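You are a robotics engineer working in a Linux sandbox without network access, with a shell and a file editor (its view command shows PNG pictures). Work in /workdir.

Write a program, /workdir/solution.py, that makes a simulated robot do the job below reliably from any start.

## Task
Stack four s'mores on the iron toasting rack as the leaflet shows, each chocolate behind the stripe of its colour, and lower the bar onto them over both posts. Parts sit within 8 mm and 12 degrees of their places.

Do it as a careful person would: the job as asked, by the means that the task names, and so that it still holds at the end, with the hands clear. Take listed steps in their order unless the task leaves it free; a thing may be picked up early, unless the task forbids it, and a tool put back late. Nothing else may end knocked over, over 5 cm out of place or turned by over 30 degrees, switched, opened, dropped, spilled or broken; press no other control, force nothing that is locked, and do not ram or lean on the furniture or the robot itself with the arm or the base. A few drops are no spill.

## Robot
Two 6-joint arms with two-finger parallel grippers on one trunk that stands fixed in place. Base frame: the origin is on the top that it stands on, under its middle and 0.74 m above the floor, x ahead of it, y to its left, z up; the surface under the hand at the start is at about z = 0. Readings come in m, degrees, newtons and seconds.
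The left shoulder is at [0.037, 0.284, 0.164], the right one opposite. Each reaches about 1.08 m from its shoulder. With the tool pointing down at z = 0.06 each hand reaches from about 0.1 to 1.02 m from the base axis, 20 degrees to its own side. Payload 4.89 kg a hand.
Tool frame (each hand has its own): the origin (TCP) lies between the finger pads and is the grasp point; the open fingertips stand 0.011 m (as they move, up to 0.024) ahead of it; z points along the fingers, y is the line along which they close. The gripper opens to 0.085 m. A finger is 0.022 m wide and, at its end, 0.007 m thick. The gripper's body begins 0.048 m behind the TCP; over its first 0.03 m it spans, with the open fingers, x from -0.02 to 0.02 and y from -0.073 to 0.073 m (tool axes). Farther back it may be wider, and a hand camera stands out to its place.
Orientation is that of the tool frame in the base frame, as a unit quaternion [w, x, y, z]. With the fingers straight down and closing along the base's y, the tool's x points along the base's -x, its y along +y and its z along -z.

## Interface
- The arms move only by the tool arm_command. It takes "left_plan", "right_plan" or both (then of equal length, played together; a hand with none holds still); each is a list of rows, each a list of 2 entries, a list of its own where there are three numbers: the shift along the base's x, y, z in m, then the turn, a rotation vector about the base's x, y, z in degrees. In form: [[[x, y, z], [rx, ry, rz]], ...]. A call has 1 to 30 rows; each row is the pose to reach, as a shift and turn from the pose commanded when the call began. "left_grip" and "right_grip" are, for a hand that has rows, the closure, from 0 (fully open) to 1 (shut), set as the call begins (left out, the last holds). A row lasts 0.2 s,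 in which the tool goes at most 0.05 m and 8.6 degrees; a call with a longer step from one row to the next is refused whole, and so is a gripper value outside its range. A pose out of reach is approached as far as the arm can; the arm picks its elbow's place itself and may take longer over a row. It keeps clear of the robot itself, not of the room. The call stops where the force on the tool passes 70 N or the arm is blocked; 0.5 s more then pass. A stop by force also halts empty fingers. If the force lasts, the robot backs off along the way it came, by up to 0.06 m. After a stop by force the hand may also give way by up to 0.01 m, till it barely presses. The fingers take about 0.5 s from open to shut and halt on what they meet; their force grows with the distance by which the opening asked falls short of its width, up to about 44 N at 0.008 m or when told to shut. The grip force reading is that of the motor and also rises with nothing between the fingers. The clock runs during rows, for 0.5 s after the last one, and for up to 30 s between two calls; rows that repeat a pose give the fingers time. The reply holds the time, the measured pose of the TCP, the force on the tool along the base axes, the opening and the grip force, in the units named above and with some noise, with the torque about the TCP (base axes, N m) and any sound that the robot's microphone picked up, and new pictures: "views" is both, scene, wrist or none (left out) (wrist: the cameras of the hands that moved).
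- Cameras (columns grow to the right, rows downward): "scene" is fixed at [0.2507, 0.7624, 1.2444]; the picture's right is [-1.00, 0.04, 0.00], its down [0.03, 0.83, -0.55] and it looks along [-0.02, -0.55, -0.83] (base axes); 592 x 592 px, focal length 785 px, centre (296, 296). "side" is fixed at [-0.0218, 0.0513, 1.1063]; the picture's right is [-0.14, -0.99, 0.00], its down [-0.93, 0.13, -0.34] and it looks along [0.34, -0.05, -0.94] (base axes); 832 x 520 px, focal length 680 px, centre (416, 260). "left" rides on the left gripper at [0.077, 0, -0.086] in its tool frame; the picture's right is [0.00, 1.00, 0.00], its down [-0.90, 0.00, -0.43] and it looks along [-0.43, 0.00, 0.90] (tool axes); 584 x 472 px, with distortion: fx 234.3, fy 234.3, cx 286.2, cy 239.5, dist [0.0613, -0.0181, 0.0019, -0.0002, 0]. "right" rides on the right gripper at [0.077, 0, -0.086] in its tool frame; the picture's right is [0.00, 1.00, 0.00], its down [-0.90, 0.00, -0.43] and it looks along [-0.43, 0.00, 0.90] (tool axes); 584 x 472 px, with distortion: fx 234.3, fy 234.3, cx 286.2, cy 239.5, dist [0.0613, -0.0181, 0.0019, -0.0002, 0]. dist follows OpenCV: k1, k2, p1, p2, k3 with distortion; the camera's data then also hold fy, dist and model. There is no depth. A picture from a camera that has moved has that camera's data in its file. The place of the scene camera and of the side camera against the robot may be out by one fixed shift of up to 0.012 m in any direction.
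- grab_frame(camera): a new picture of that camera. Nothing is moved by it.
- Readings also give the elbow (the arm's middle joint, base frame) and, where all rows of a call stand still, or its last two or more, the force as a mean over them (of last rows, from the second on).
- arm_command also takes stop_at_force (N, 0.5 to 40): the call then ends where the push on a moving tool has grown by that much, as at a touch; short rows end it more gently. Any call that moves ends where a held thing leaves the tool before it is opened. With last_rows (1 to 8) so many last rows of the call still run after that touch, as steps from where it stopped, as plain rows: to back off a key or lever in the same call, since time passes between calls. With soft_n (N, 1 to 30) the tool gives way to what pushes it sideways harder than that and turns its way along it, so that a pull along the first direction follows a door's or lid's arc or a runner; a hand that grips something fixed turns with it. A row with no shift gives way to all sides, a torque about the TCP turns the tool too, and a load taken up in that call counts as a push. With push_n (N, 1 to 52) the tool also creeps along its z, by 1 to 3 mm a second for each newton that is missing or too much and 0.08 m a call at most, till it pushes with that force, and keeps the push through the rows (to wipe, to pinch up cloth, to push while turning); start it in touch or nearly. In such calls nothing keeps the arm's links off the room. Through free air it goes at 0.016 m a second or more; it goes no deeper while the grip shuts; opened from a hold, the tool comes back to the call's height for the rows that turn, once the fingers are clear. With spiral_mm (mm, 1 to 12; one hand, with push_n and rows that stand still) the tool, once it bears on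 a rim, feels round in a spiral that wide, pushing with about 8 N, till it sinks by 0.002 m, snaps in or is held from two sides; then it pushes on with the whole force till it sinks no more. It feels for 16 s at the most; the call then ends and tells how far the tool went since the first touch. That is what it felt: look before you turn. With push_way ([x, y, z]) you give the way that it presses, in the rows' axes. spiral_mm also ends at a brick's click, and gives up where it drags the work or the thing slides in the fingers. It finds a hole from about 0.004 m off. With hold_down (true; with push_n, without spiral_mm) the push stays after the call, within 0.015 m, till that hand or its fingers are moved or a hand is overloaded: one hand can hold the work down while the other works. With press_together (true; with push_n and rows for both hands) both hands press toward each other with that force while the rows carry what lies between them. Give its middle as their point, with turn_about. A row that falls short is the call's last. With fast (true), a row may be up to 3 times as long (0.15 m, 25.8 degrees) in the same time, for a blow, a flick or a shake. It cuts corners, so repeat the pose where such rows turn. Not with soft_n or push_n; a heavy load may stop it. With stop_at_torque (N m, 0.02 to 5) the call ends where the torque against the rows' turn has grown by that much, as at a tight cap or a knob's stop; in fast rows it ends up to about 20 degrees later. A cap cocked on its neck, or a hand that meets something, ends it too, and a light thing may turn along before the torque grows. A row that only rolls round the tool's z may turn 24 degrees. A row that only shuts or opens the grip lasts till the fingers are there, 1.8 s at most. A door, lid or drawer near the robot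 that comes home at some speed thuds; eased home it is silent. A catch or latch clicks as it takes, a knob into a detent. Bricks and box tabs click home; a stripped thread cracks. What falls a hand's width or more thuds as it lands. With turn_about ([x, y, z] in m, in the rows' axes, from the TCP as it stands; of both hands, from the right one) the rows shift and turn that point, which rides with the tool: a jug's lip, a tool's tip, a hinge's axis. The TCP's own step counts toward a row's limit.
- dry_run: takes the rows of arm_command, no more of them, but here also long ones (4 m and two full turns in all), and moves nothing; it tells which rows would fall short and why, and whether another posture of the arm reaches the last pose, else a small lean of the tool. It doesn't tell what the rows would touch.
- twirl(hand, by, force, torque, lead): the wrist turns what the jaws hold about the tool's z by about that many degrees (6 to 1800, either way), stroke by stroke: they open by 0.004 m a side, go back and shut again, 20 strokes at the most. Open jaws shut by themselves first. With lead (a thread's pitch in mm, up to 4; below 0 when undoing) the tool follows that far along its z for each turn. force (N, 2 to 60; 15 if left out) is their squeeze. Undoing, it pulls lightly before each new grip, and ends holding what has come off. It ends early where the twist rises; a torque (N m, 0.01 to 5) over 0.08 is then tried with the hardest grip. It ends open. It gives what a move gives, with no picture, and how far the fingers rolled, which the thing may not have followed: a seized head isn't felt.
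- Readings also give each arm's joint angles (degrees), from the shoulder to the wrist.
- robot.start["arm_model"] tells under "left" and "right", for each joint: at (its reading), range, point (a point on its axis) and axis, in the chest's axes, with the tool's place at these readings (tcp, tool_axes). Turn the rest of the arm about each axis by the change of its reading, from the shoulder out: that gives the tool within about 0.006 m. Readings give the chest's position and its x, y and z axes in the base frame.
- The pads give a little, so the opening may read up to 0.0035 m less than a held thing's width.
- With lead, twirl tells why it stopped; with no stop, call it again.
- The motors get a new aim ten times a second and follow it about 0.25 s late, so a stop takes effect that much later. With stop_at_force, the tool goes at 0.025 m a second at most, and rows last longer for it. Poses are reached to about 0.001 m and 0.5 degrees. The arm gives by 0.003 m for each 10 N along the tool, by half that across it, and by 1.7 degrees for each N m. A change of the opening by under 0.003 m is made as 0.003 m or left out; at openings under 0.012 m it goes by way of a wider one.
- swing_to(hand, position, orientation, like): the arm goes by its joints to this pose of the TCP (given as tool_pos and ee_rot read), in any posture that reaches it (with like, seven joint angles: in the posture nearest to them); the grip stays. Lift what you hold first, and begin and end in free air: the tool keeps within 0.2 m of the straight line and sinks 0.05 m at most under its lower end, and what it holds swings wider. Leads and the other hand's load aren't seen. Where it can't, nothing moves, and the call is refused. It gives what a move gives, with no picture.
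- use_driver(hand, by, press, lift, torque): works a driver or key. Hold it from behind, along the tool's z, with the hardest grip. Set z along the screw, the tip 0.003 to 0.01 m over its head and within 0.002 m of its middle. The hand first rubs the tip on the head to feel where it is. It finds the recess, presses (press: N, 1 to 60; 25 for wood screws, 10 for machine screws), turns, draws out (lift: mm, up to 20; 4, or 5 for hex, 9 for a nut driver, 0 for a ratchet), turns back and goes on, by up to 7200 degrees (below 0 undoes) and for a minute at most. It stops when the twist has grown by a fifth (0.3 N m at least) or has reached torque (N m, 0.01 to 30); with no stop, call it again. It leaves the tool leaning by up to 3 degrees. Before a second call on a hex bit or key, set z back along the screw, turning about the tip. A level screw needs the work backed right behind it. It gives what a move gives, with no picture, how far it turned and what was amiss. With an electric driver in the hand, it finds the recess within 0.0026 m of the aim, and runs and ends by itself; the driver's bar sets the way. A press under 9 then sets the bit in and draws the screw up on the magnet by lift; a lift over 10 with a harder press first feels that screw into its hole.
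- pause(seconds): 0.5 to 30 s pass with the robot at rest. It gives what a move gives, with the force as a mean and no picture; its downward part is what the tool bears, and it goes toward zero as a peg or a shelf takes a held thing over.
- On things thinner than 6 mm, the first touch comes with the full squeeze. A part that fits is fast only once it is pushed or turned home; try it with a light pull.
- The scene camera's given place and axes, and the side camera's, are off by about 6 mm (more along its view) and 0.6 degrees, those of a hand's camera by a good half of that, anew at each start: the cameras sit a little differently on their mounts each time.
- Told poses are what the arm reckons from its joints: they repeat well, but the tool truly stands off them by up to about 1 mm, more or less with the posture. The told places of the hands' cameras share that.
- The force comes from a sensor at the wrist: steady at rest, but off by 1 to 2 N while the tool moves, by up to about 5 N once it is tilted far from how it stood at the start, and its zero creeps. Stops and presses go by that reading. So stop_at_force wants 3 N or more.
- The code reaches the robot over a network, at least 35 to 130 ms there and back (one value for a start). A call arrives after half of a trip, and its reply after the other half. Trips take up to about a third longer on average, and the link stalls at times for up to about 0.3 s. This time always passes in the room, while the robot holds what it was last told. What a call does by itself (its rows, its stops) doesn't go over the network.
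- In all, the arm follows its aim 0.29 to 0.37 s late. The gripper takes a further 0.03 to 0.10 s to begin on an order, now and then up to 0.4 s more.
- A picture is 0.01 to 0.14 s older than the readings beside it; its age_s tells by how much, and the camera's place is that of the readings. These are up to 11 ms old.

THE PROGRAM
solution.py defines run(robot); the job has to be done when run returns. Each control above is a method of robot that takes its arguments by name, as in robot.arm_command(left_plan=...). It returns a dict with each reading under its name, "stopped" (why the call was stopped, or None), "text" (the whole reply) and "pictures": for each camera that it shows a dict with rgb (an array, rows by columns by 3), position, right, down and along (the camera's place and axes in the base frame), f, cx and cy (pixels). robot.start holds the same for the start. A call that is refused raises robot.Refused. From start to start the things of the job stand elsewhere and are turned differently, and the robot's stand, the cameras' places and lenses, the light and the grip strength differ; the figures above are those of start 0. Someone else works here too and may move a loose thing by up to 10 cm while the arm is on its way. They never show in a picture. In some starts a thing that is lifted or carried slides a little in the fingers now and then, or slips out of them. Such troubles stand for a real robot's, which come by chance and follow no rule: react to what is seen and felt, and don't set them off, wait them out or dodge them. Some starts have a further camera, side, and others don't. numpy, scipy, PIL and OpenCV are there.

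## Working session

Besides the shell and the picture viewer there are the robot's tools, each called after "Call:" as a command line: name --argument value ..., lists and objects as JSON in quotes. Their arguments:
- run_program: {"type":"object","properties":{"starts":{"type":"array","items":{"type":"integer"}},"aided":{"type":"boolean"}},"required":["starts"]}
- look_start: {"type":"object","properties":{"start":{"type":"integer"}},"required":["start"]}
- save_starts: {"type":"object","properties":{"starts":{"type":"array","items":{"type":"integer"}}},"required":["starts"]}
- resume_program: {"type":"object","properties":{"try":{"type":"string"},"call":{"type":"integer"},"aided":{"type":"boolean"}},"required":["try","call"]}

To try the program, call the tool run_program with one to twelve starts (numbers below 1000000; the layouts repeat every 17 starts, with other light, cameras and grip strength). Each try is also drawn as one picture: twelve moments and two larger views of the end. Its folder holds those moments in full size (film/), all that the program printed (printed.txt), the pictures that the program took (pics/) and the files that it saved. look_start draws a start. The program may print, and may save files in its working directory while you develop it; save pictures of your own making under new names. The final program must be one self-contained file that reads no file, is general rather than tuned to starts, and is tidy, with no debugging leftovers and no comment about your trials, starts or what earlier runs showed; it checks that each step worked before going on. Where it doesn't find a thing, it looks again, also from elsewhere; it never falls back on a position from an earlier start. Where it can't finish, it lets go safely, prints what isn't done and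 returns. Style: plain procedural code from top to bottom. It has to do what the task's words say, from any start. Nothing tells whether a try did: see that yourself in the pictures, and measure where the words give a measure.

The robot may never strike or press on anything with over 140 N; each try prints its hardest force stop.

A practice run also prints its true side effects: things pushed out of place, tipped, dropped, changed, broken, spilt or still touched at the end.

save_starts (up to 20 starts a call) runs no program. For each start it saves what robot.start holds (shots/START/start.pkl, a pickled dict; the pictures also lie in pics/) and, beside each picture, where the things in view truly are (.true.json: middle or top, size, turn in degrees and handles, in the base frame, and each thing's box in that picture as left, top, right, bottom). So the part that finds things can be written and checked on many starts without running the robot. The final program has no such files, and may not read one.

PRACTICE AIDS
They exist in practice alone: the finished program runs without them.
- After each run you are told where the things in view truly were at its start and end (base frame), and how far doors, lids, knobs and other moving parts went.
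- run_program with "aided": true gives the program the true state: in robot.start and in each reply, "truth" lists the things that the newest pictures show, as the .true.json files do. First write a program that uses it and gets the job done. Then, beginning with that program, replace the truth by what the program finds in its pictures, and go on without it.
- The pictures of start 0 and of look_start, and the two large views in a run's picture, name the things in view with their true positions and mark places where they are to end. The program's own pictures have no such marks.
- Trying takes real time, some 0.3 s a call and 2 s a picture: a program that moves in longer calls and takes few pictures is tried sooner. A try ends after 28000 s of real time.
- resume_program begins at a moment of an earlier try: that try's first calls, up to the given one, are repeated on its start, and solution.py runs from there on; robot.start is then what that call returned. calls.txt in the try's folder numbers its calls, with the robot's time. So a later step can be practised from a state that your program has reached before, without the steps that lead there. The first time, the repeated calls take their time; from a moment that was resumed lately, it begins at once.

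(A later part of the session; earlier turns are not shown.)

View /workdir/v/a.png

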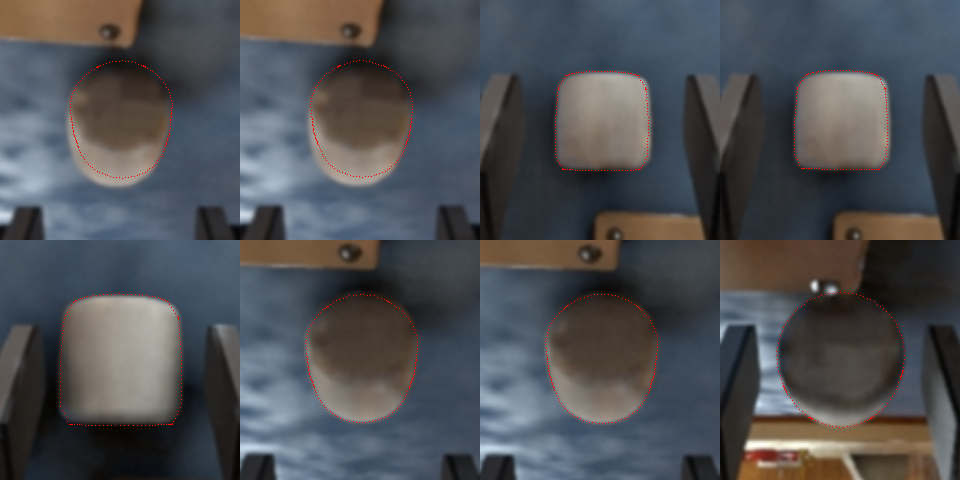

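Call:
run_program --starts '[173,174,175,176,177,178,179,180,181,182,183,184]' --aided false

```text
start 173: the program ran to its end; ended at 1241 s after 498 calls; force stops 0; side effects: none; picture: runs/045_start173/film.png
truly, at the start (base frame, m): iron toasting rack middle [0.283, -0.019, 0.038], turned -90.0 degrees; graham cracker middle [0.346, 0.284, 0.018], turned -96.0 degrees; graham cracker middle [0.348, 0.36, 0.018], turned -90.0 degrees; graham cracker middle [0.25, 0.267, 0.018], turned -93.0 degrees; graham cracker middle [0.262, 0.364, 0.018], turned -94.0 degrees; graham cracker middle [0.341, -0.271, 0.018], turned -92.0 degrees; graham cracker middle [0.339, -0.361, 0.018], turned -85.0 degrees; graham cracker middle [0.259, -0.263, 0.018], turned -95.0 degrees; graham cracker middle [0.247, -0.349, 0.018], turned -90.0 degrees; milk chocolate square middle [0.435, 0.12, 0.019], turned -90.0 degrees; white chocolate square middle [0.435, 0.28, 0.019], turned -95.0 degrees; milk chocolate square middle [0.436, 0.201, 0.019], turned -94.0 degrees; white chocolate square middle [0.435, 0.34, 0.019], turned -90.0 degrees; marshmallow middle [0.43, 0.025, 0.015], turned 9.0 degrees; marshmallow middle [0.158, -0.23, 0.015], turned 74.0 degrees; marshmallow middle [0.477, -0.15, 0.019], turned -174.0 degrees
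truly, at the end (base frame, m): iron toasting rack middle [0.283, -0.019, 0.038], turned -90.0 degrees; graham cracker middle [0.288, 0.022, 0.009], turned 89.0 degrees; graham cracker middle [0.288, -0.059, 0.009], turned 90.0 degrees; graham cracker middle [0.288, -0.06, 0.052], turned 180.0 degrees; graham cracker middle [0.288, 0.021, 0.052], turned 180.0 degrees; graham cracker middle [0.289, 0.101, 0.009], turned -90.0 degrees; graham cracker middle [0.288, -0.139, 0.009], turned 180.0 degrees; graham cracker middle [0.288, 0.102, 0.052], turned 90.0 degrees; graham cracker middle [0.289, -0.139, 0.052], turned -180.0 degrees; milk chocolate square middle [0.289, 0.102, 0.016], turned 180.0 degrees; white chocolate square middle [0.29, -0.139, 0.016], turned 89.0 degrees; milk chocolate square middle [0.289, -0.059, 0.016], turned -180.0 degrees; white chocolate square middle [0.289, 0.021, 0.016], turned 90.0 degrees; marshmallow middle [0.287, 0.02, 0.034], turned -80.0 degrees; marshmallow middle [0.289, -0.059, 0.034], turned -74.0 degrees; marshmallow middle [0.288, 0.103, 0.034], turned -83.0 degrees
Looking again, as the arm was stopped in row 22 (right hand): the held thing left the tool; the commanded pose is now the measured one.
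Looking again, as the arm was stopped in row 5 (left hand): the held thing left the tool; the commanded pose is now the measured one.
Looking again, as the arm was stopped in row 5 (left hand): the held thing left the tool; the commanded pose is now the measured one.
The four s'mores are stacked and the bar is on them.

start 174: the program ran to its end; ended at 822 s after 358 calls; force stops 0; side effects: none; picture: runs/045_start174/film.png
truly, at the start (base frame, m): iron toasting rack middle [0.27, 0.1, 0.038], turned -90.0 degrees; graham cracker middle [0.338, 0.365, 0.018], turned -96.0 degrees; graham cracker middle [0.338, 0.446, 0.018], turned -91.0 degrees; graham cracker middle [0.262, 0.366, 0.018], turned -86.0 degrees; graham cracker middle [0.253, 0.459, 0.018], turned -91.0 degrees; graham cracker middle [0.343, -0.185, 0.018], turned -93.0 degrees; graham cracker middle [0.341, -0.262, 0.018], turned -95.0 degrees; graham cracker middle [0.258, -0.165, 0.018], turned -84.0 degrees; graham cracker middle [0.248, -0.258, 0.018], turned -98.0 degrees; milk chocolate square middle [0.435, 0.22, 0.019], turned -90.0 degrees; white chocolate square middle [0.435, 0.367, 0.019], turned -90.0 degrees; milk chocolate square middle [0.434, 0.298, 0.019], turned -85.0 degrees; white chocolate square middle [0.438, 0.432, 0.019], turned -91.0 degrees; marshmallow middle [0.427, 0.069, 0.015], turned 0.0 degrees; marshmallow middle [0.18, -0.033, 0.015], turned 34.0 degrees; marshmallow middle [0.479, 0.094, 0.015], turned -25.0 degrees
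truly, at the end (base frame, m): iron toasting rack middle [0.27, 0.1, 0.038], turned -90.0 degrees; graham cracker middle [0.276, 0.221, 0.009], turned 0.0 degrees; graham cracker middle [0.275, 0.14, 0.052], turned -90.0 degrees; graham cracker middle [0.275, 0.057, 0.052], turned -180.0 degrees; graham cracker middle [0.274, 0.221, 0.052], turned 180.0 degrees; graham cracker middle [0.275, -0.021, 0.009], turned 90.0 degrees; graham cracker middle [0.275, 0.139, 0.009], turned -90.0 degrees; graham cracker middle [0.275, 0.059, 0.009], turned 0.0 degrees; graham cracker middle [0.275, -0.021, 0.052], turned -90.0 degrees; milk chocolate square middle [0.276, 0.058, 0.016], turned -179.0 degrees; white chocolate square middle [0.276, -0.021, 0.016], turned 179.0 degrees; milk chocolate square middle [0.275, 0.221, 0.016], turned 1.0 degrees; white chocolate square middle [0.276, 0.14, 0.016], turned -179.0 degrees; marshmallow middle [0.275, -0.022, 0.034], turned -88.0 degrees; marshmallow middle [0.276, 0.221, 0.034], turned 88.0 degrees; marshmallow middle [0.275, 0.139, 0.034], turned -105.0 degrees
The four s'mores are stacked and the bar is on them.

start 175: the program ran to its end; ended at 812 s after 361 calls; force stops 0; side effects: none; picture: runs/045_start175/film.png
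truly, at the start (base frame, m): iron toasting rack middle [0.167, 0.051, 0.038], turned -105.0 degrees; graham cracker middle [0.339, 0.331, 0.018], turned -92.0 degrees; graham cracker middle [0.342, 0.408, 0.018], turned -87.0 degrees; graham cracker middle [0.253, 0.321, 0.018], turned -88.0 degrees; graham cracker middle [0.251, 0.409, 0.018], turned -97.0 degrees; graham cracker middle [0.347, -0.232, 0.018], turned -95.0 degrees; graham cracker middle [0.341, -0.309, 0.018], turned -89.0 degrees; graham cracker middle [0.247, -0.227, 0.018], turned -83.0 degrees; graham cracker middle [0.246, -0.306, 0.018], turned -94.0 degrees; milk chocolate square middle [0.435, 0.171, 0.019], turned -90.0 degrees; white chocolate square middle [0.435, 0.317, 0.019], turned -90.0 degrees; milk chocolate square middle [0.435, 0.244, 0.019], turned -90.0 degrees; white chocolate square middle [0.435, 0.39, 0.019], turned -90.0 degrees; marshmallow middle [0.448, -0.219, 0.023], turned -20.0 degrees; marshmallow middle [0.497, -0.023, 0.015], turned 50.0 degrees; marshmallow middle [0.455, 0.063, 0.015], turned 36.0 degrees
truly, at the end (base frame, m): iron toasting rack middle [0.167, 0.051, 0.038], turned -105.0 degrees; graham cracker middle [0.204, 0.165, 0.009], turned -105.0 degrees; graham cracker middle [0.182, 0.089, 0.052], turned 75.0 degrees; graham cracker middle [0.14, -0.066, 0.009], turned 164.0 degrees; graham cracker middle [0.204, 0.166, 0.052], turned 164.0 degrees; graham cracker middle [0.161, 0.011, 0.009], turned -105.0 degrees; graham cracker middle [0.183, 0.088, 0.009], turned -105.0 degrees; graham cracker middle [0.14, -0.065, 0.052], turned -16.0 degrees; graham cracker middle [0.162, 0.011, 0.052], turned -16.0 degrees; milk chocolate square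 middle [0.205, 0.164, 0.016], turned -15.0 degrees; white chocolate square middle [0.184, 0.087, 0.016], turned -15.0 degrees; milk chocolate square middle [0.162, 0.01, 0.016], turned -15.0 degrees; white chocolate square middle [0.141, -0.066, 0.016], turned -106.0 degrees; marshmallow middle [0.183, 0.087, 0.034], turned 126.0 degrees; marshmallow middle [0.141, -0.067, 0.034], turned -38.0 degrees; marshmallow middle [0.162, 0.011, 0.034], turned 20.0 degrees
The four s'mores are stacked and the bar is on them.

start 176: the program ran to its end; ended at 935 s after 409 calls; force stops 0; side effects: none; picture: runs/045_start176/film.png
truly, at the start (base frame, m): iron toasting rack middle [0.266, 0.096, 0.038], turned -91.0 degrees; graham cracker middle [0.339, 0.362, 0.018], turned -87.0 degrees; graham cracker middle [0.347, 0.452, 0.018], turned -93.0 degrees; graham cracker middle [0.262, 0.364, 0.018], turned -80.0 degrees; graham cracker middle [0.255, 0.46, 0.018], turned -90.0 degrees; graham cracker middle [0.336, -0.162, 0.018], turned -84.0 degrees; graham cracker middle [0.334, -0.24, 0.018], turned -93.0 degrees; graham cracker middle [0.254, -0.173, 0.018], turned -86.0 degrees; graham cracker middle [0.255, -0.267, 0.018], turned -98.0 degrees; milk chocolate square middle [0.435, 0.22, 0.019], turned -90.0 degrees; white chocolate square middle [0.435, 0.367, 0.019], turned -90.0 degrees; milk chocolate square middle [0.435, 0.294, 0.019], turned -90.0 degrees; white chocolate square middle [0.435, 0.44, 0.019], turned -90.0 degrees; marshmallow middle [0.17, 0.054, 0.015], turned -43.0 degrees; marshmallow middle [0.426, 0.109, 0.015], turned -178.0 degrees; marshmallow middle [0.56, -0.164, 0.015], turned 5.0 degrees
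truly, at the end (base frame, m): iron toasting rack middle [0.266, 0.096, 0.038], turned -91.0 degrees; graham cracker middle [0.272, 0.136, 0.052], turned 180.0 degrees; graham cracker middle [0.273, 0.217, 0.009], turned -91.0 degrees; graham cracker middle [0.269, -0.025, 0.052], turned 180.0 degrees; graham cracker middle [0.272, 0.217, 0.052], turned 179.0 degrees; graham cracker middle [0.27, -0.025, 0.009], turned 180.0 degrees; graham cracker middle [0.27, 0.056, 0.009], turned -1.0 degrees; graham cracker middle [0.271, 0.136, 0.009], turned 179.0 degrees; graham cracker middle [0.27, 0.055, 0.052], turned 179.0 degrees; milk chocolate square middle [0.27, 0.056, 0.016], turned 178.0 degrees; white chocolate square middle [0.27, -0.024, 0.016], turned 179.0 degrees; milk chocolate square middle [0.273, 0.217, 0.016], turned -1.0 degrees; white chocolate square middle [0.272, 0.136, 0.016], turned 180.0 degrees; marshmallow middle [0.273, 0.216, 0.034], turned -13.0 degrees; marshmallow middle [0.271, 0.056, 0.034], turned 84.0 degrees; marshmallow middle [0.27, -0.024, 0.034], turned -93.0 degrees
Looking again, as the arm was stopped in row 19 (right hand): the held thing left the tool; the commanded pose is now the measured one.
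The four s'mores are stacked and the bar is on them.

start 177: the program ran to its end; ended at 760 s after 339 calls; force stops 0; side effects: none; picture: runs/045_start177/film.png
truly, at the start (base frame, m): iron toasting rack middle [0.152, -0.021, 0.038], turned 79.0 degrees; graham cracker middle [0.343, 0.272, 0.018], turned -85.0 degrees; graham cracker middle [0.333, 0.359, 0.018], turned -87.0 degrees; graham cracker middle [0.249, 0.277, 0.018], turned -91.0 degrees; graham cracker middle [0.249, 0.352, 0.018], turned -94.0 degrees; graham cracker middle [0.338, -0.278, 0.018], turned -97.0 degrees; graham cracker middle [0.338, -0.369, 0.018], turned -97.0 degrees; graham cracker middle [0.248, -0.284, 0.018], turned -82.0 degrees; graham cracker middle [0.261, -0.372, 0.018], turned -88.0 degrees; milk chocolate square middle [0.434, 0.137, 0.019], turned -87.0 degrees; white chocolate square middle [0.435, 0.267, 0.019], turned -90.0 degrees; milk chocolate square middle [0.435, 0.194, 0.019], turned -90.0 degrees; white chocolate square middle [0.433, 0.332, 0.019], turned -89.0 degrees; marshmallow middle [0.494, -0.309, 0.016], turned 87.0 degrees; marshmallow middle [0.421, -0.009, 0.015], turned 14.0 degrees; marshmallow middle [0.479, -0.017, 0.015], turned 51.0 degrees
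truly, at the end (base frame, m): iron toasting rack middle [0.152, -0.021, 0.038], turned 79.0 degrees; graham cracker middle [0.124, -0.138, 0.009], turned -12.0 degrees; graham cracker middle [0.139, -0.058, 0.009], turned -102.0 degrees; graham cracker middle [0.171, 0.097, 0.052], turned -102.0 degrees; graham cracker middle [0.155, 0.019, 0.052], turned -11.0 degrees; graham cracker middle [0.171, 0.097, 0.009], turned -102.0 degrees; graham cracker middle [0.155, 0.02, 0.009], turned 78.0 degrees; graham cracker middle [0.122, -0.137, 0.052], turned -11.0 degrees; graham cracker middle [0.139, -0.058, 0.052], turned -102.0 degrees; milk chocolate square middle [0.155, 0.019, 0.016], turned -11.0 degrees; white chocolate square middle [0.17, 0.098, 0.016], turned -11.0 degrees; milk chocolate square middle [0.123, -0.138, 0.016], turned -101.0 degrees; white chocolate square middle [0.14, -0.057, 0.016], turned 79.0 degrees; marshmallow middle [0.155, 0.019, 0.034], turned -83.0 degrees; marshmallow middle [0.138, -0.059, 0.034], turned 126.0 degrees; marshmallow middle [0.122, -0.137, 0.034], turned 134.0 degrees
The four s'mores are stacked and the bar is on them.

start 178: the program ran to its end; ended at 819 s after 362 calls; force stops 0; side effects: none; picture: runs/045_start178/film.png
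truly, at the start (base frame, m): iron toasting rack middle [0.274, -0.017, 0.038], turned -90.0 degrees; graham cracker middle [0.334, 0.285, 0.018], turned -89.0 degrees; graham cracker middle [0.336, 0.359, 0.018], turned -91.0 degrees; graham cracker middle [0.261, 0.258, 0.018], turned -87.0 degrees; graham cracker middle [0.248, 0.358, 0.018], turned -95.0 degrees; graham cracker middle [0.341, -0.271, 0.018], turned -92.0 degrees; graham cracker middle [0.337, -0.355, 0.018], turned -82.0 degrees; graham cracker middle [0.256, -0.263, 0.018], turned -97.0 degrees; graham cracker middle [0.253, -0.364, 0.018], turned -99.0 degrees; milk chocolate square middle [0.435, 0.121, 0.019], turned -90.0 degrees; white chocolate square middle [0.438, 0.259, 0.019], turned -94.0 degrees; milk chocolate square middle [0.437, 0.197, 0.019], turned -90.0 degrees; white chocolate square middle [0.435, 0.34, 0.019], turned -90.0 degrees; marshmallow middle [0.127, -0.133, 0.015], turned -29.0 degrees; marshmallow middle [0.45, -0.144, 0.023], turned 14.0 degrees; marshmallow middle [0.37, -0.453, 0.015], turned 86.0 degrees
truly, at the end (base frame, m): iron toasting rack middle [0.274, -0.017, 0.038], turned -90.0 degrees; graham cracker middle [0.279, -0.137, 0.009], turned 180.0 degrees; graham cracker middle [0.28, -0.058, 0.009], turned 90.0 degrees; graham cracker middle [0.28, -0.057, 0.052], turned -180.0 degrees; graham cracker middle [0.28, 0.103, 0.052], turned 180.0 degrees; graham cracker middle [0.279, 0.103, 0.009], turned 0.0 degrees; graham cracker middle [0.28, 0.023, 0.009], turned -90.0 degrees; graham cracker middle [0.278, -0.137, 0.052], turned -90.0 degrees; graham cracker middle [0.279, 0.023, 0.052], turned -180.0 degrees; milk chocolate square middle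 [0.28, 0.102, 0.016], turned 0.0 degrees; white chocolate square middle [0.28, -0.137, 0.016], turned 89.0 degrees; milk chocolate square middle [0.279, -0.057, 0.016], turned 179.0 degrees; white chocolate square middle [0.28, 0.023, 0.016], turned 180.0 degrees; marshmallow middle [0.279, -0.137, 0.034], turned -125.0 degrees; marshmallow middle [0.28, 0.104, 0.034], turned 104.0 degrees; marshmallow middle [0.279, 0.023, 0.034], turned -13.0 degrees
The four s'mores are stacked and the bar is on them.

start 179: the program ran to its end; ended at 913 s after 404 calls; force stops 0; side effects: none; picture: runs/045_start179/film.png
truly, at the start (base frame, m): iron toasting rack middle [0.251, 0.204, 0.038], turned -86.0 degrees; graham cracker middle [0.347, 0.464, 0.018], turned -91.0 degrees; graham cracker middle [0.335, 0.55, 0.018], turned -84.0 degrees; graham cracker middle [0.258, 0.471, 0.018], turned -79.0 degrees; graham cracker middle [0.251, 0.56, 0.018], turned -85.0 degrees; graham cracker middle [0.337, -0.06, 0.018], turned -84.0 degrees; graham cracker middle [0.334, -0.16, 0.018], turned -85.0 degrees; graham cracker middle [0.253, -0.071, 0.018], turned -88.0 degrees; graham cracker middle [0.248, -0.165, 0.018], turned -95.0 degrees; milk chocolate square middle [0.435, 0.321, 0.019], turned -90.0 degrees; white chocolate square middle [0.434, 0.478, 0.019], turned -90.0 degrees; milk chocolate square middle [0.434, 0.398, 0.019], turned -86.0 degrees; white chocolate square middle [0.433, 0.535, 0.019], turned -90.0 degrees; marshmallow middle [0.426, 0.199, 0.015], turned 13.0 degrees; marshmallow middle [0.353, -0.256, 0.015], turned -74.0 degrees; marshmallow middle [0.556, -0.164, 0.015], turned -90.0 degrees
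truly, at the end (base frame, m): iron toasting rack middle [0.251, 0.204, 0.038], turned -86.0 degrees; graham cracker middle [0.259, 0.163, 0.052], turned 95.0 degrees; graham cracker middle [0.259, 0.164, 0.009], turned 94.0 degrees; graham cracker middle [0.247, 0.323, 0.052], turned -175.0 degrees; graham cracker middle [0.253, 0.245, 0.052], turned -175.0 degrees; graham cracker middle [0.253, 0.243, 0.009], turned 5.0 degrees; graham cracker middle [0.247, 0.323, 0.009], turned -176.0 degrees; graham cracker middle [0.265, 0.084, 0.009], turned -176.0 degrees; graham cracker middle [0.264, 0.085, 0.052], turned 94.0 degrees; milk chocolate square middle [0.259, 0.164, 0.016], turned -176.0 degrees; white chocolate square middle [0.266, 0.084, 0.016], turned 93.0 degrees; milk chocolate square middle [0.247, 0.323, 0.016], turned -176.0 degrees; white chocolate square middle [0.254, 0.245, 0.016], turned 4.0 degrees; marshmallow middle [0.259, 0.164, 0.034], turned -73.0 degrees; marshmallow middle [0.254, 0.245, 0.034], turned -162.0 degrees; marshmallow middle [0.265, 0.084, 0.034], turned -178.0 degrees
Looking again, as the marshmallow is not where it was.
The four s'mores are stacked and the bar is on them.

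start 180: the program ran to its end; ended at 796 s after 349 calls; force stops 0; side effects: none; picture: runs/045_start180/film.png
truly, at the start (base frame, m): iron toasting rack middle [0.226, 0.043, 0.038], turned -90.0 degrees; graham cracker middle [0.295, 0.328, 0.018], turned -92.0 degrees; graham cracker middle [0.296, 0.416, 0.018], turned -95.0 degrees; graham cracker middle [0.201, 0.329, 0.018], turned -97.0 degrees; graham cracker middle [0.203, 0.409, 0.018], turned -91.0 degrees; graham cracker middle [0.293, -0.222, 0.018], turned -83.0 degrees; graham cracker middle [0.29, -0.301, 0.018], turned -81.0 degrees; graham cracker middle [0.199, -0.213, 0.018], turned -85.0 degrees; graham cracker middle [0.206, -0.306, 0.018], turned -94.0 degrees; milk chocolate square middle [0.385, 0.171, 0.019], turned -90.0 degrees; white chocolate square middle [0.385, 0.317, 0.019], turned -90.0 degrees; milk chocolate square middle [0.385, 0.244, 0.019], turned -90.0 degrees; white chocolate square middle [0.388, 0.38, 0.019], turned -89.0 degrees; marshmallow middle [0.133, -0.05, 0.015], turned 167.0 degrees; marshmallow middle [0.363, -0.291, 0.023], turned -31.0 degrees; marshmallow middle [0.394, 0.052, 0.015], turned 76.0 degrees
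truly, at the end (base frame, m): iron toasting rack middle [0.226, 0.043, 0.038], turned -90.0 degrees; graham cracker middle [0.231, 0.163, 0.009], turned -180.0 degrees; graham cracker middle [0.231, 0.083, 0.052], turned -180.0 degrees; graham cracker middle [0.231, 0.002, 0.052], turned -180.0 degrees; graham cracker middle [0.231, 0.163, 0.052], turned 180.0 degrees; graham cracker middle [0.231, 0.083, 0.009], turned 0.0 degrees; graham cracker middle [0.232, 0.003, 0.009], turned 180.0 degrees; graham cracker middle [0.231, -0.078, 0.009], turned -90.0 degrees; graham cracker middle [0.231, -0.076, 0.052], turned -90.0 degrees; milk chocolate square middle [0.232, 0.164, 0.016], turned -179.0 degrees; white chocolate square middle [0.232, -0.077, 0.016], turned -179.0 degrees; milk chocolate square middle [0.232, 0.003, 0.016], turned -179.0 degrees; white chocolate square middle [0.232, 0.083, 0.016], turned -180.0 degrees; marshmallow middle [0.231, 0.084, 0.034], turned 78.0 degrees; marshmallow middle [0.231, 0.002, 0.034], turned -115.0 degrees; marshmallow middle [0.231, -0.078, 0.034], turned -16.0 degrees
The four s'mores are stacked and the bar is on them.

start 181: the program ran to its end; ended at 806 s after 349 calls; force stops 0; side effects: none; picture: runs/045_start181/film.png
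truly, at the start (base frame, m): iron toasting rack middle [0.226, 0.019, 0.038], turned -94.0 degrees; graham cracker middle [0.341, 0.271, 0.018], turned -92.0 degrees; graham cracker middle [0.34, 0.371, 0.018], turned -85.0 degrees; graham cracker middle [0.262, 0.271, 0.018], turned -80.0 degrees; graham cracker middle [0.25, 0.369, 0.018], turned -99.0 degrees; graham cracker middle [0.345, -0.264, 0.018], turned -92.0 degrees; graham cracker middle [0.337, -0.365, 0.018], turned -102.0 degrees; graham cracker middle [0.263, -0.262, 0.018], turned -93.0 degrees; graham cracker middle [0.253, -0.359, 0.018], turned -91.0 degrees; milk chocolate square middle [0.436, 0.126, 0.019], turned -87.0 degrees; white chocolate square middle [0.433, 0.254, 0.019], turned -87.0 degrees; milk chocolate square middle [0.435, 0.193, 0.019], turned -90.0 degrees; white chocolate square middle [0.438, 0.333, 0.019], turned -95.0 degrees; marshmallow middle [0.491, -0.05, 0.015], turned 29.0 degrees; marshmallow middle [0.432, 0.038, 0.015], turned 130.0 degrees; marshmallow middle [0.434, -0.164, 0.023], turned -119.0 degrees
truly, at the end (base frame, m): iron toasting rack middle [0.226, 0.019, 0.038], turned -94.0 degrees; graham cracker middle [0.238, 0.14, 0.009], turned -3.0 degrees; graham cracker middle [0.224, -0.1, 0.009], turned 176.0 degrees; graham cracker middle [0.238, 0.139, 0.052], turned -93.0 degrees; graham cracker middle [0.233, 0.059, 0.052], turned -4.0 degrees; graham cracker middle [0.234, 0.059, 0.009], turned -3.0 degrees; graham cracker middle [0.229, -0.021, 0.009], turned -93.0 degrees; graham cracker middle [0.224, -0.101, 0.052], turned -4.0 degrees; graham cracker middle [0.229, -0.019, 0.052], turned -4.0 degrees; milk chocolate square middle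 [0.24, 0.139, 0.016], turned -4.0 degrees; white chocolate square middle [0.234, 0.059, 0.016], turned -94.0 degrees; milk chocolate square middle [0.228, -0.02, 0.016], turned -4.0 degrees; white chocolate square middle [0.225, -0.1, 0.016], turned -94.0 degrees; marshmallow middle [0.233, 0.058, 0.034], turned 119.0 degrees; marshmallow middle [0.228, -0.02, 0.034], turned -145.0 degrees; marshmallow middle [0.224, -0.101, 0.034], turned 144.0 degrees
The four s'mores are stacked and the bar is on them.

start 182: the program ran to its end; ended at 919 s after 402 calls; force stops 0; side effects: none; picture: runs/045_start182/film.png
truly, at the start (base frame, m): iron toasting rack middle [0.271, -0.002, 0.038], turned -91.0 degrees; graham cracker middle [0.334, 0.263, 0.018], turned -102.0 degrees; graham cracker middle [0.339, 0.351, 0.018], turned -88.0 degrees; graham cracker middle [0.246, 0.276, 0.018], turned -86.0 degrees; graham cracker middle [0.253, 0.359, 0.018], turned -91.0 degrees; graham cracker middle [0.337, -0.26, 0.018], turned -94.0 degrees; graham cracker middle [0.34, -0.338, 0.018], turned -86.0 degrees; graham cracker middle [0.253, -0.275, 0.018], turned -85.0 degrees; graham cracker middle [0.256, -0.36, 0.018], turned -84.0 degrees; milk chocolate square middle [0.435, 0.121, 0.019], turned -90.0 degrees; white chocolate square middle [0.435, 0.267, 0.019], turned -90.0 degrees; milk chocolate square middle [0.433, 0.183, 0.019], turned -93.0 degrees; white chocolate square middle [0.433, 0.324, 0.019], turned -87.0 degrees; marshmallow middle [0.148, -0.018, 0.015], turned -73.0 degrees; marshmallow middle [0.441, -0.1, 0.023], turned 8.0 degrees; marshmallow middle [0.469, 0.038, 0.015], turned -144.0 degrees
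truly, at the end (base frame, m): iron toasting rack middle [0.271, -0.002, 0.038], turned -91.0 degrees; graham cracker middle [0.276, -0.043, 0.009], turned 89.0 degrees; graham cracker middle [0.274, -0.122, 0.009], turned 179.0 degrees; graham cracker middle [0.275, -0.043, 0.052], turned 179.0 degrees; graham cracker middle [0.278, 0.117, 0.052], turned 179.0 degrees; graham cracker middle [0.278, 0.118, 0.009], turned -91.0 degrees; graham cracker middle [0.277, 0.039, 0.009], turned 89.0 degrees; graham cracker middle [0.275, -0.123, 0.052], turned 179.0 degrees; graham cracker middle [0.277, 0.037, 0.052], turned 179.0 degrees; milk chocolate square middle [0.279, 0.118, 0.016], turned -1.0 degrees; white chocolate square middle [0.278, 0.038, 0.016], turned -91.0 degrees; milk chocolate square middle [0.276, -0.042, 0.016], turned 180.0 degrees; white chocolate square middle [0.276, -0.122, 0.016], turned 179.0 degrees; marshmallow middle [0.275, -0.123, 0.034], turned 21.0 degrees; marshmallow middle [0.277, 0.038, 0.034], turned 99.0 degrees; marshmallow middle [0.278, 0.117, 0.034], turned -52.0 degrees
Looking again, as the marshmallow is not where it was.
The four s'mores are stacked and the bar is on them.

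start 183: the program ran to its end; ended at 1183 s after 499 calls; force stops 0; side effects: none; picture: runs/045_start183/film.png
truly, at the start (base frame, m): iron toasting rack middle [0.198, -0.014, 0.038], turned -78.0 degrees; graham cracker middle [0.34, 0.277, 0.018], turned -94.0 degrees; graham cracker middle [0.341, 0.359, 0.018], turned -89.0 degrees; graham cracker middle [0.259, 0.274, 0.018], turned -93.0 degrees; graham cracker middle [0.257, 0.367, 0.018], turned -88.0 degrees; graham cracker middle [0.338, -0.273, 0.018], turned -88.0 degrees; graham cracker middle [0.342, -0.362, 0.018], turned -90.0 degrees; graham cracker middle [0.253, -0.283, 0.018], turned -82.0 degrees; graham cracker middle [0.253, -0.359, 0.018], turned -91.0 degrees; milk chocolate square middle [0.435, 0.12, 0.019], turned -90.0 degrees; white chocolate square middle [0.435, 0.267, 0.019], turned -90.0 degrees; milk chocolate square middle [0.435, 0.193, 0.019], turned -90.0 degrees; white chocolate square middle [0.435, 0.34, 0.019], turned -90.0 degrees; marshmallow middle [0.429, 0.022, 0.015], turned 21.0 degrees; marshmallow middle [0.525, -0.323, 0.015], turned 119.0 degrees; marshmallow middle [0.407, -0.035, 0.015], turned 101.0 degrees
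truly, at the end (base frame, m): iron toasting rack middle [0.198, -0.014, 0.038], turned -78.0 degrees; graham cracker middle [0.178, 0.104, 0.009], turned 12.0 degrees; graham cracker middle [0.195, 0.025, 0.009], turned -78.0 degrees; graham cracker middle [0.179, 0.103, 0.052], turned -169.0 degrees; graham cracker middle [0.211, -0.053, 0.052], turned -168.0 degrees; graham cracker middle [0.211, -0.053, 0.009], turned -168.0 degrees; graham cracker middle [0.228, -0.13, 0.009], turned -78.0 degrees; graham cracker middle [0.228, -0.131, 0.052], turned -78.0 degrees; graham cracker middle [0.194, 0.025, 0.052], turned -168.0 degrees; milk chocolate square middle [0.178, 0.104, 0.016], turned 12.0 degrees; white chocolate square middle [0.195, 0.025, 0.016], turned -168.0 degrees; milk chocolate square middle [0.211, -0.053, 0.016], turned -168.0 degrees; white chocolate square middle [0.229, -0.134, 0.016], turned -168.0 degrees; marshmallow middle [0.212, -0.053, 0.034], turned -35.0 degrees; marshmallow middle [0.195, 0.026, 0.034], turned 40.0 degrees; marshmallow middle [0.178, 0.104, 0.034], turned 19.0 degrees
Looking again, as the arm was stopped in row 27 (right hand): the held thing left the tool; the commanded pose is now the measured one.
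Looking again, as the left arm fell short.
Looking again, as the arm was stopped in row 7 (right hand): the held thing left the tool; the commanded pose is now the measured one.
The four s'mores are stacked and the bar is on them.

start 184: the program ran to its end; ended at 932 s after 406 calls; force stops 0; side effects: none; picture: runs/045_start184/film.png
truly, at the start (base frame, m): iron toasting rack middle [0.199, 0.07, 0.038], turned -65.0 degrees; graham cracker middle [0.343, 0.359, 0.018], turned -92.0 degrees; graham cracker middle [0.343, 0.465, 0.018], turned -82.0 degrees; graham cracker middle [0.253, 0.371, 0.018], turned -88.0 degrees; graham cracker middle [0.255, 0.456, 0.018], turned -86.0 degrees; graham cracker middle [0.332, -0.179, 0.018], turned -92.0 degrees; graham cracker middle [0.34, -0.259, 0.018], turned -90.0 degrees; graham cracker middle [0.255, -0.181, 0.018], turned -96.0 degrees; graham cracker middle [0.253, -0.259, 0.018], turned -91.0 degrees; milk chocolate square middle [0.435, 0.22, 0.019], turned -90.0 degrees; white chocolate square middle [0.435, 0.375, 0.019], turned -89.0 degrees; milk chocolate square middle [0.435, 0.287, 0.019], turned -92.0 degrees; white chocolate square middle [0.435, 0.44, 0.019], turned -90.0 degrees; marshmallow middle [0.43, -0.129, 0.023], turned -62.0 degrees; marshmallow middle [0.44, 0.099, 0.015], turned 108.0 degrees; marshmallow middle [0.505, -0.204, 0.015], turned 16.0 degrees
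truly, at the end (base frame, m): iron toasting rack middle [0.199, 0.07, 0.038], turned -65.0 degrees; graham cracker middle [0.153, 0.18, 0.009], turned -155.0 degrees; graham cracker middle [0.221, 0.037, 0.052], turned -65.0 degrees; graham cracker middle [0.255, -0.037, 0.052], turned -155.0 degrees; graham cracker middle [0.153, 0.181, 0.052], turned -155.0 degrees; graham cracker middle [0.187, 0.108, 0.009], turned 26.0 degrees; graham cracker middle [0.256, -0.036, 0.009], turned -155.0 degrees; graham cracker middle [0.221, 0.036, 0.009], turned -155.0 degrees; graham cracker middle [0.188, 0.107, 0.052], turned -154.0 degrees; milk chocolate square middle [0.221, 0.036, 0.016], turned -154.0 degrees; white chocolate square middle [0.256, -0.036, 0.016], turned -155.0 degrees; milk chocolate square middle [0.152, 0.18, 0.016], turned -154.0 degrees; white chocolate square middle [0.187, 0.108, 0.016], turned -155.0 degrees; marshmallow middle [0.187, 0.108, 0.034], turned -125.0 degrees; marshmallow middle [0.221, 0.035, 0.034], turned 42.0 degrees; marshmallow middle [0.255, -0.037, 0.034], turned -52.0 degrees
Looking again, as the marshmallow is not where it was.
The four s'mores are stacked and the bar is on them.
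```

```bash
cd /workdir && ls && cat build.sh && grep -c "" solution.py && grep "FORCE\|SHORT\|STOP" runs/045*/log.txt | head -30; ls runs | tail -15
```

```text
J.pkl
S.pkl
__pycache__
base.txt
build.sh
c1.pkl
c2.pkl
cal.pkl
cases
dev.py
ed.py
evalcases.py
exp
kin.py
lib.py
mkcases.py
mont.py
o1.txt
o2.txt
pics
reach.pkl
runs
shots
solution.py
src
src_bak1
src_bak2
src_bak3
src_bak4
src_bak5
src_bak6
start0
story.py
t.py
t2.py
v
w43.pkl
w47.pkl
#!/bin/sh
cd /workdir
if [ "$1" = final ]; then cat src/[0-8]*.py > solution.py; else cat src/*.py > solution.py; fi
python3 -m py_compile solution.py && wc -l solution.py
1910
runs/045_start173/log.txt:[ 702s t=185]   STOP stopped in row 22 (right hand): the held thing left the tool; the commanded pose is now the measured one [('left', [0.3597, 0.5002, 0.5494], [-0.2, 0.8, 0.2]), ('right', [0.2902, 0.0991, 0.0993], [0.4, -0.5, -0.6])] ['<module>', 'run', 'run', 'next_stage', 'stack_layer', 'set_down', 'carry', 'move', 'follow', 'arm_command']
runs/045_start173/log.txt:[1000s t=483]   STOP stopped in row 5 (left hand): the held thing left the tool; the commanded pose is now the measured one [('left', [0.4338, 0.3382, 0.0993], [-0.6, 0.5, 0.6]), ('right', [0.3604, -0.5001, 0.5498], [0.3, -0.1, -0.6])] ['<module>', 'run', 'run', 'next_stage', 'stack_layer', 'set_down', 'carry', 'move', 'follow', 'arm_command']
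runs/045_start173/log.txt:[1072s t=569]   STOP stopped in row 5 (left hand): the held thing left the tool; the commanded pose is now the measured one [('left', [0.4341, 0.2778, 0.0999], [-0.9, 0.4, 0.8]), ('right', [0.3607, -0.4993, 0.5504], [0.0, 0.3, -1.2])] ['<module>', 'run', 'run', 'next_stage', 'stack_layer', 'set_down', 'carry', 'move', 'follow', 'arm_command']
runs/045_start176/log.txt:[ 574s t=192]   STOP stopped in row 19 (right hand): the held thing left the tool; the commanded pose is now the measured one [('left', [0.3593, 0.4997, 0.5499], [0.0, 0.0, -0.2]), ('right', [0.2796, 0.091, 0.124], [-0.7, -0.6, -0.3])] ['<module>', 'run', 'run', 'next_stage', 'stack_layer', 'set_down', 'carry', 'move', 'follow', 'arm_command']
runs/045_start183/log.txt:[ 563s t=159]   STOP stopped in row 27 (right hand): the held thing left the tool; the commanded pose is now the measured one [('left', [0.3596, 0.5001, 0.5499], [0.1, -0.6, -0.1]), ('right', [0.2232, 0.0807, 0.1003], [0.7, -0.1, -0.6])] ['<module>', 'run', 'run', 'next_stage', 'stack_layer', 'set_down', 'carry', 'move', 'follow', 'arm_command']
runs/045_start183/log.txt:[ 790s t=364]   SHORT out of reach, approached as far as the arm can: row 10 (row 10: the arm would meet the other arm; short by 0.011 m and 3.0 degrees)
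runs/045_start183/log.txt:[1138s t=732]   STOP stopped in row 7 (right hand): the held thing left the tool; the commanded pose is now the measured one [('left', [0.3601, 0.5, 0.5502], [-0.1, -0.4, -0.6]), ('right', [0.4186, 0.0183, 0.0999], [0.7, -0.1, -0.2])] ['<module>', 'run', 'run', 'next_stage', 'stack_layer', 'set_down', 'carry', 'move', 'follow', 'arm_command']
044_start170
044_start171
044_start172
045_start173
045_start174
045_start175
045_start176
045_start177
045_start178
045_start179
045_start180
045_start181
045_start182
045_start183
045_start184
```

```bash
cd /workdir && for s in 173 176 179 182 183 184; do echo "== $s"; cat runs/045_start$s/printed.txt | head -40; done; cat story.py; ls runs/045_start183
```

```text
== 173
Looking again, as the arm was stopped in row 22 (right hand): the held thing left the tool; the commanded pose is now the measured one.
Looking again, as the arm was stopped in row 5 (left hand): the held thing left the tool; the commanded pose is now the measured one.
Looking again, as the arm was stopped in row 5 (left hand): the held thing left the tool; the commanded pose is now the measured one.
The four s'mores are stacked and the bar is on them.
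== 176
Looking again, as the arm was stopped in row 19 (right hand): the held thing left the tool; the commanded pose is now the measured one.
The four s'mores are stacked and the bar is on them.
== 179
Looking again, as the marshmallow is not where it was.
The four s'mores are stacked and the bar is on them.
== 182
Looking again, as the marshmallow is not where it was.
The four s'mores are stacked and the bar is on them.
== 183
Looking again, as the arm was stopped in row 27 (right hand): the held thing left the tool; the commanded pose is now the measured one.
Looking again, as the left arm fell short.
Looking again, as the arm was stopped in row 7 (right hand): the held thing left the tool; the commanded pose is now the measured one.
The four s'mores are stacked and the bar is on them.
== 184
Looking again, as the marshmallow is not where it was.
The four s'mores are stacked and the bar is on them.
import sys,re,glob
def story(run,tail=None,full=False):
    L=open(glob.glob(f'/workdir/runs/{run}*/log.txt')[0]).read().split('\n'); out=[]
    for l in L:
        l=re.sub(r'^\[ *\d+s t=(\d+)\]',r'\1',l)
        if 'SURVEY' in l: l=re.sub(r'rack \(.*?\) bar (\(.*?\)|None) leaflet .*? stacks',r'bar \1 stacks',l)
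        if full or re.search('JOB|refused|EXAMINE|DRAG|INJECT|!!!|SURVEY|^   (cracker|choc|marsh)|FAILED|CRASH|GONE',l): out.append(l.replace('Looking again, as ','')[:190])
    return out
if __name__=='__main__':
    o=story(sys.argv[1],full=len(sys.argv)>4); a,b=float(sys.argv[2]),float(sys.argv[3]); t=0
    for l in o:
        m=re.match(r'(\d+) ',l)
        if m: t=int(m.group(1))
        if a<=t<=b: print(l)
calls.txt
film
film.png
log.bin
log.pkl
log.txt
pics
printed.txt
solution.py
```

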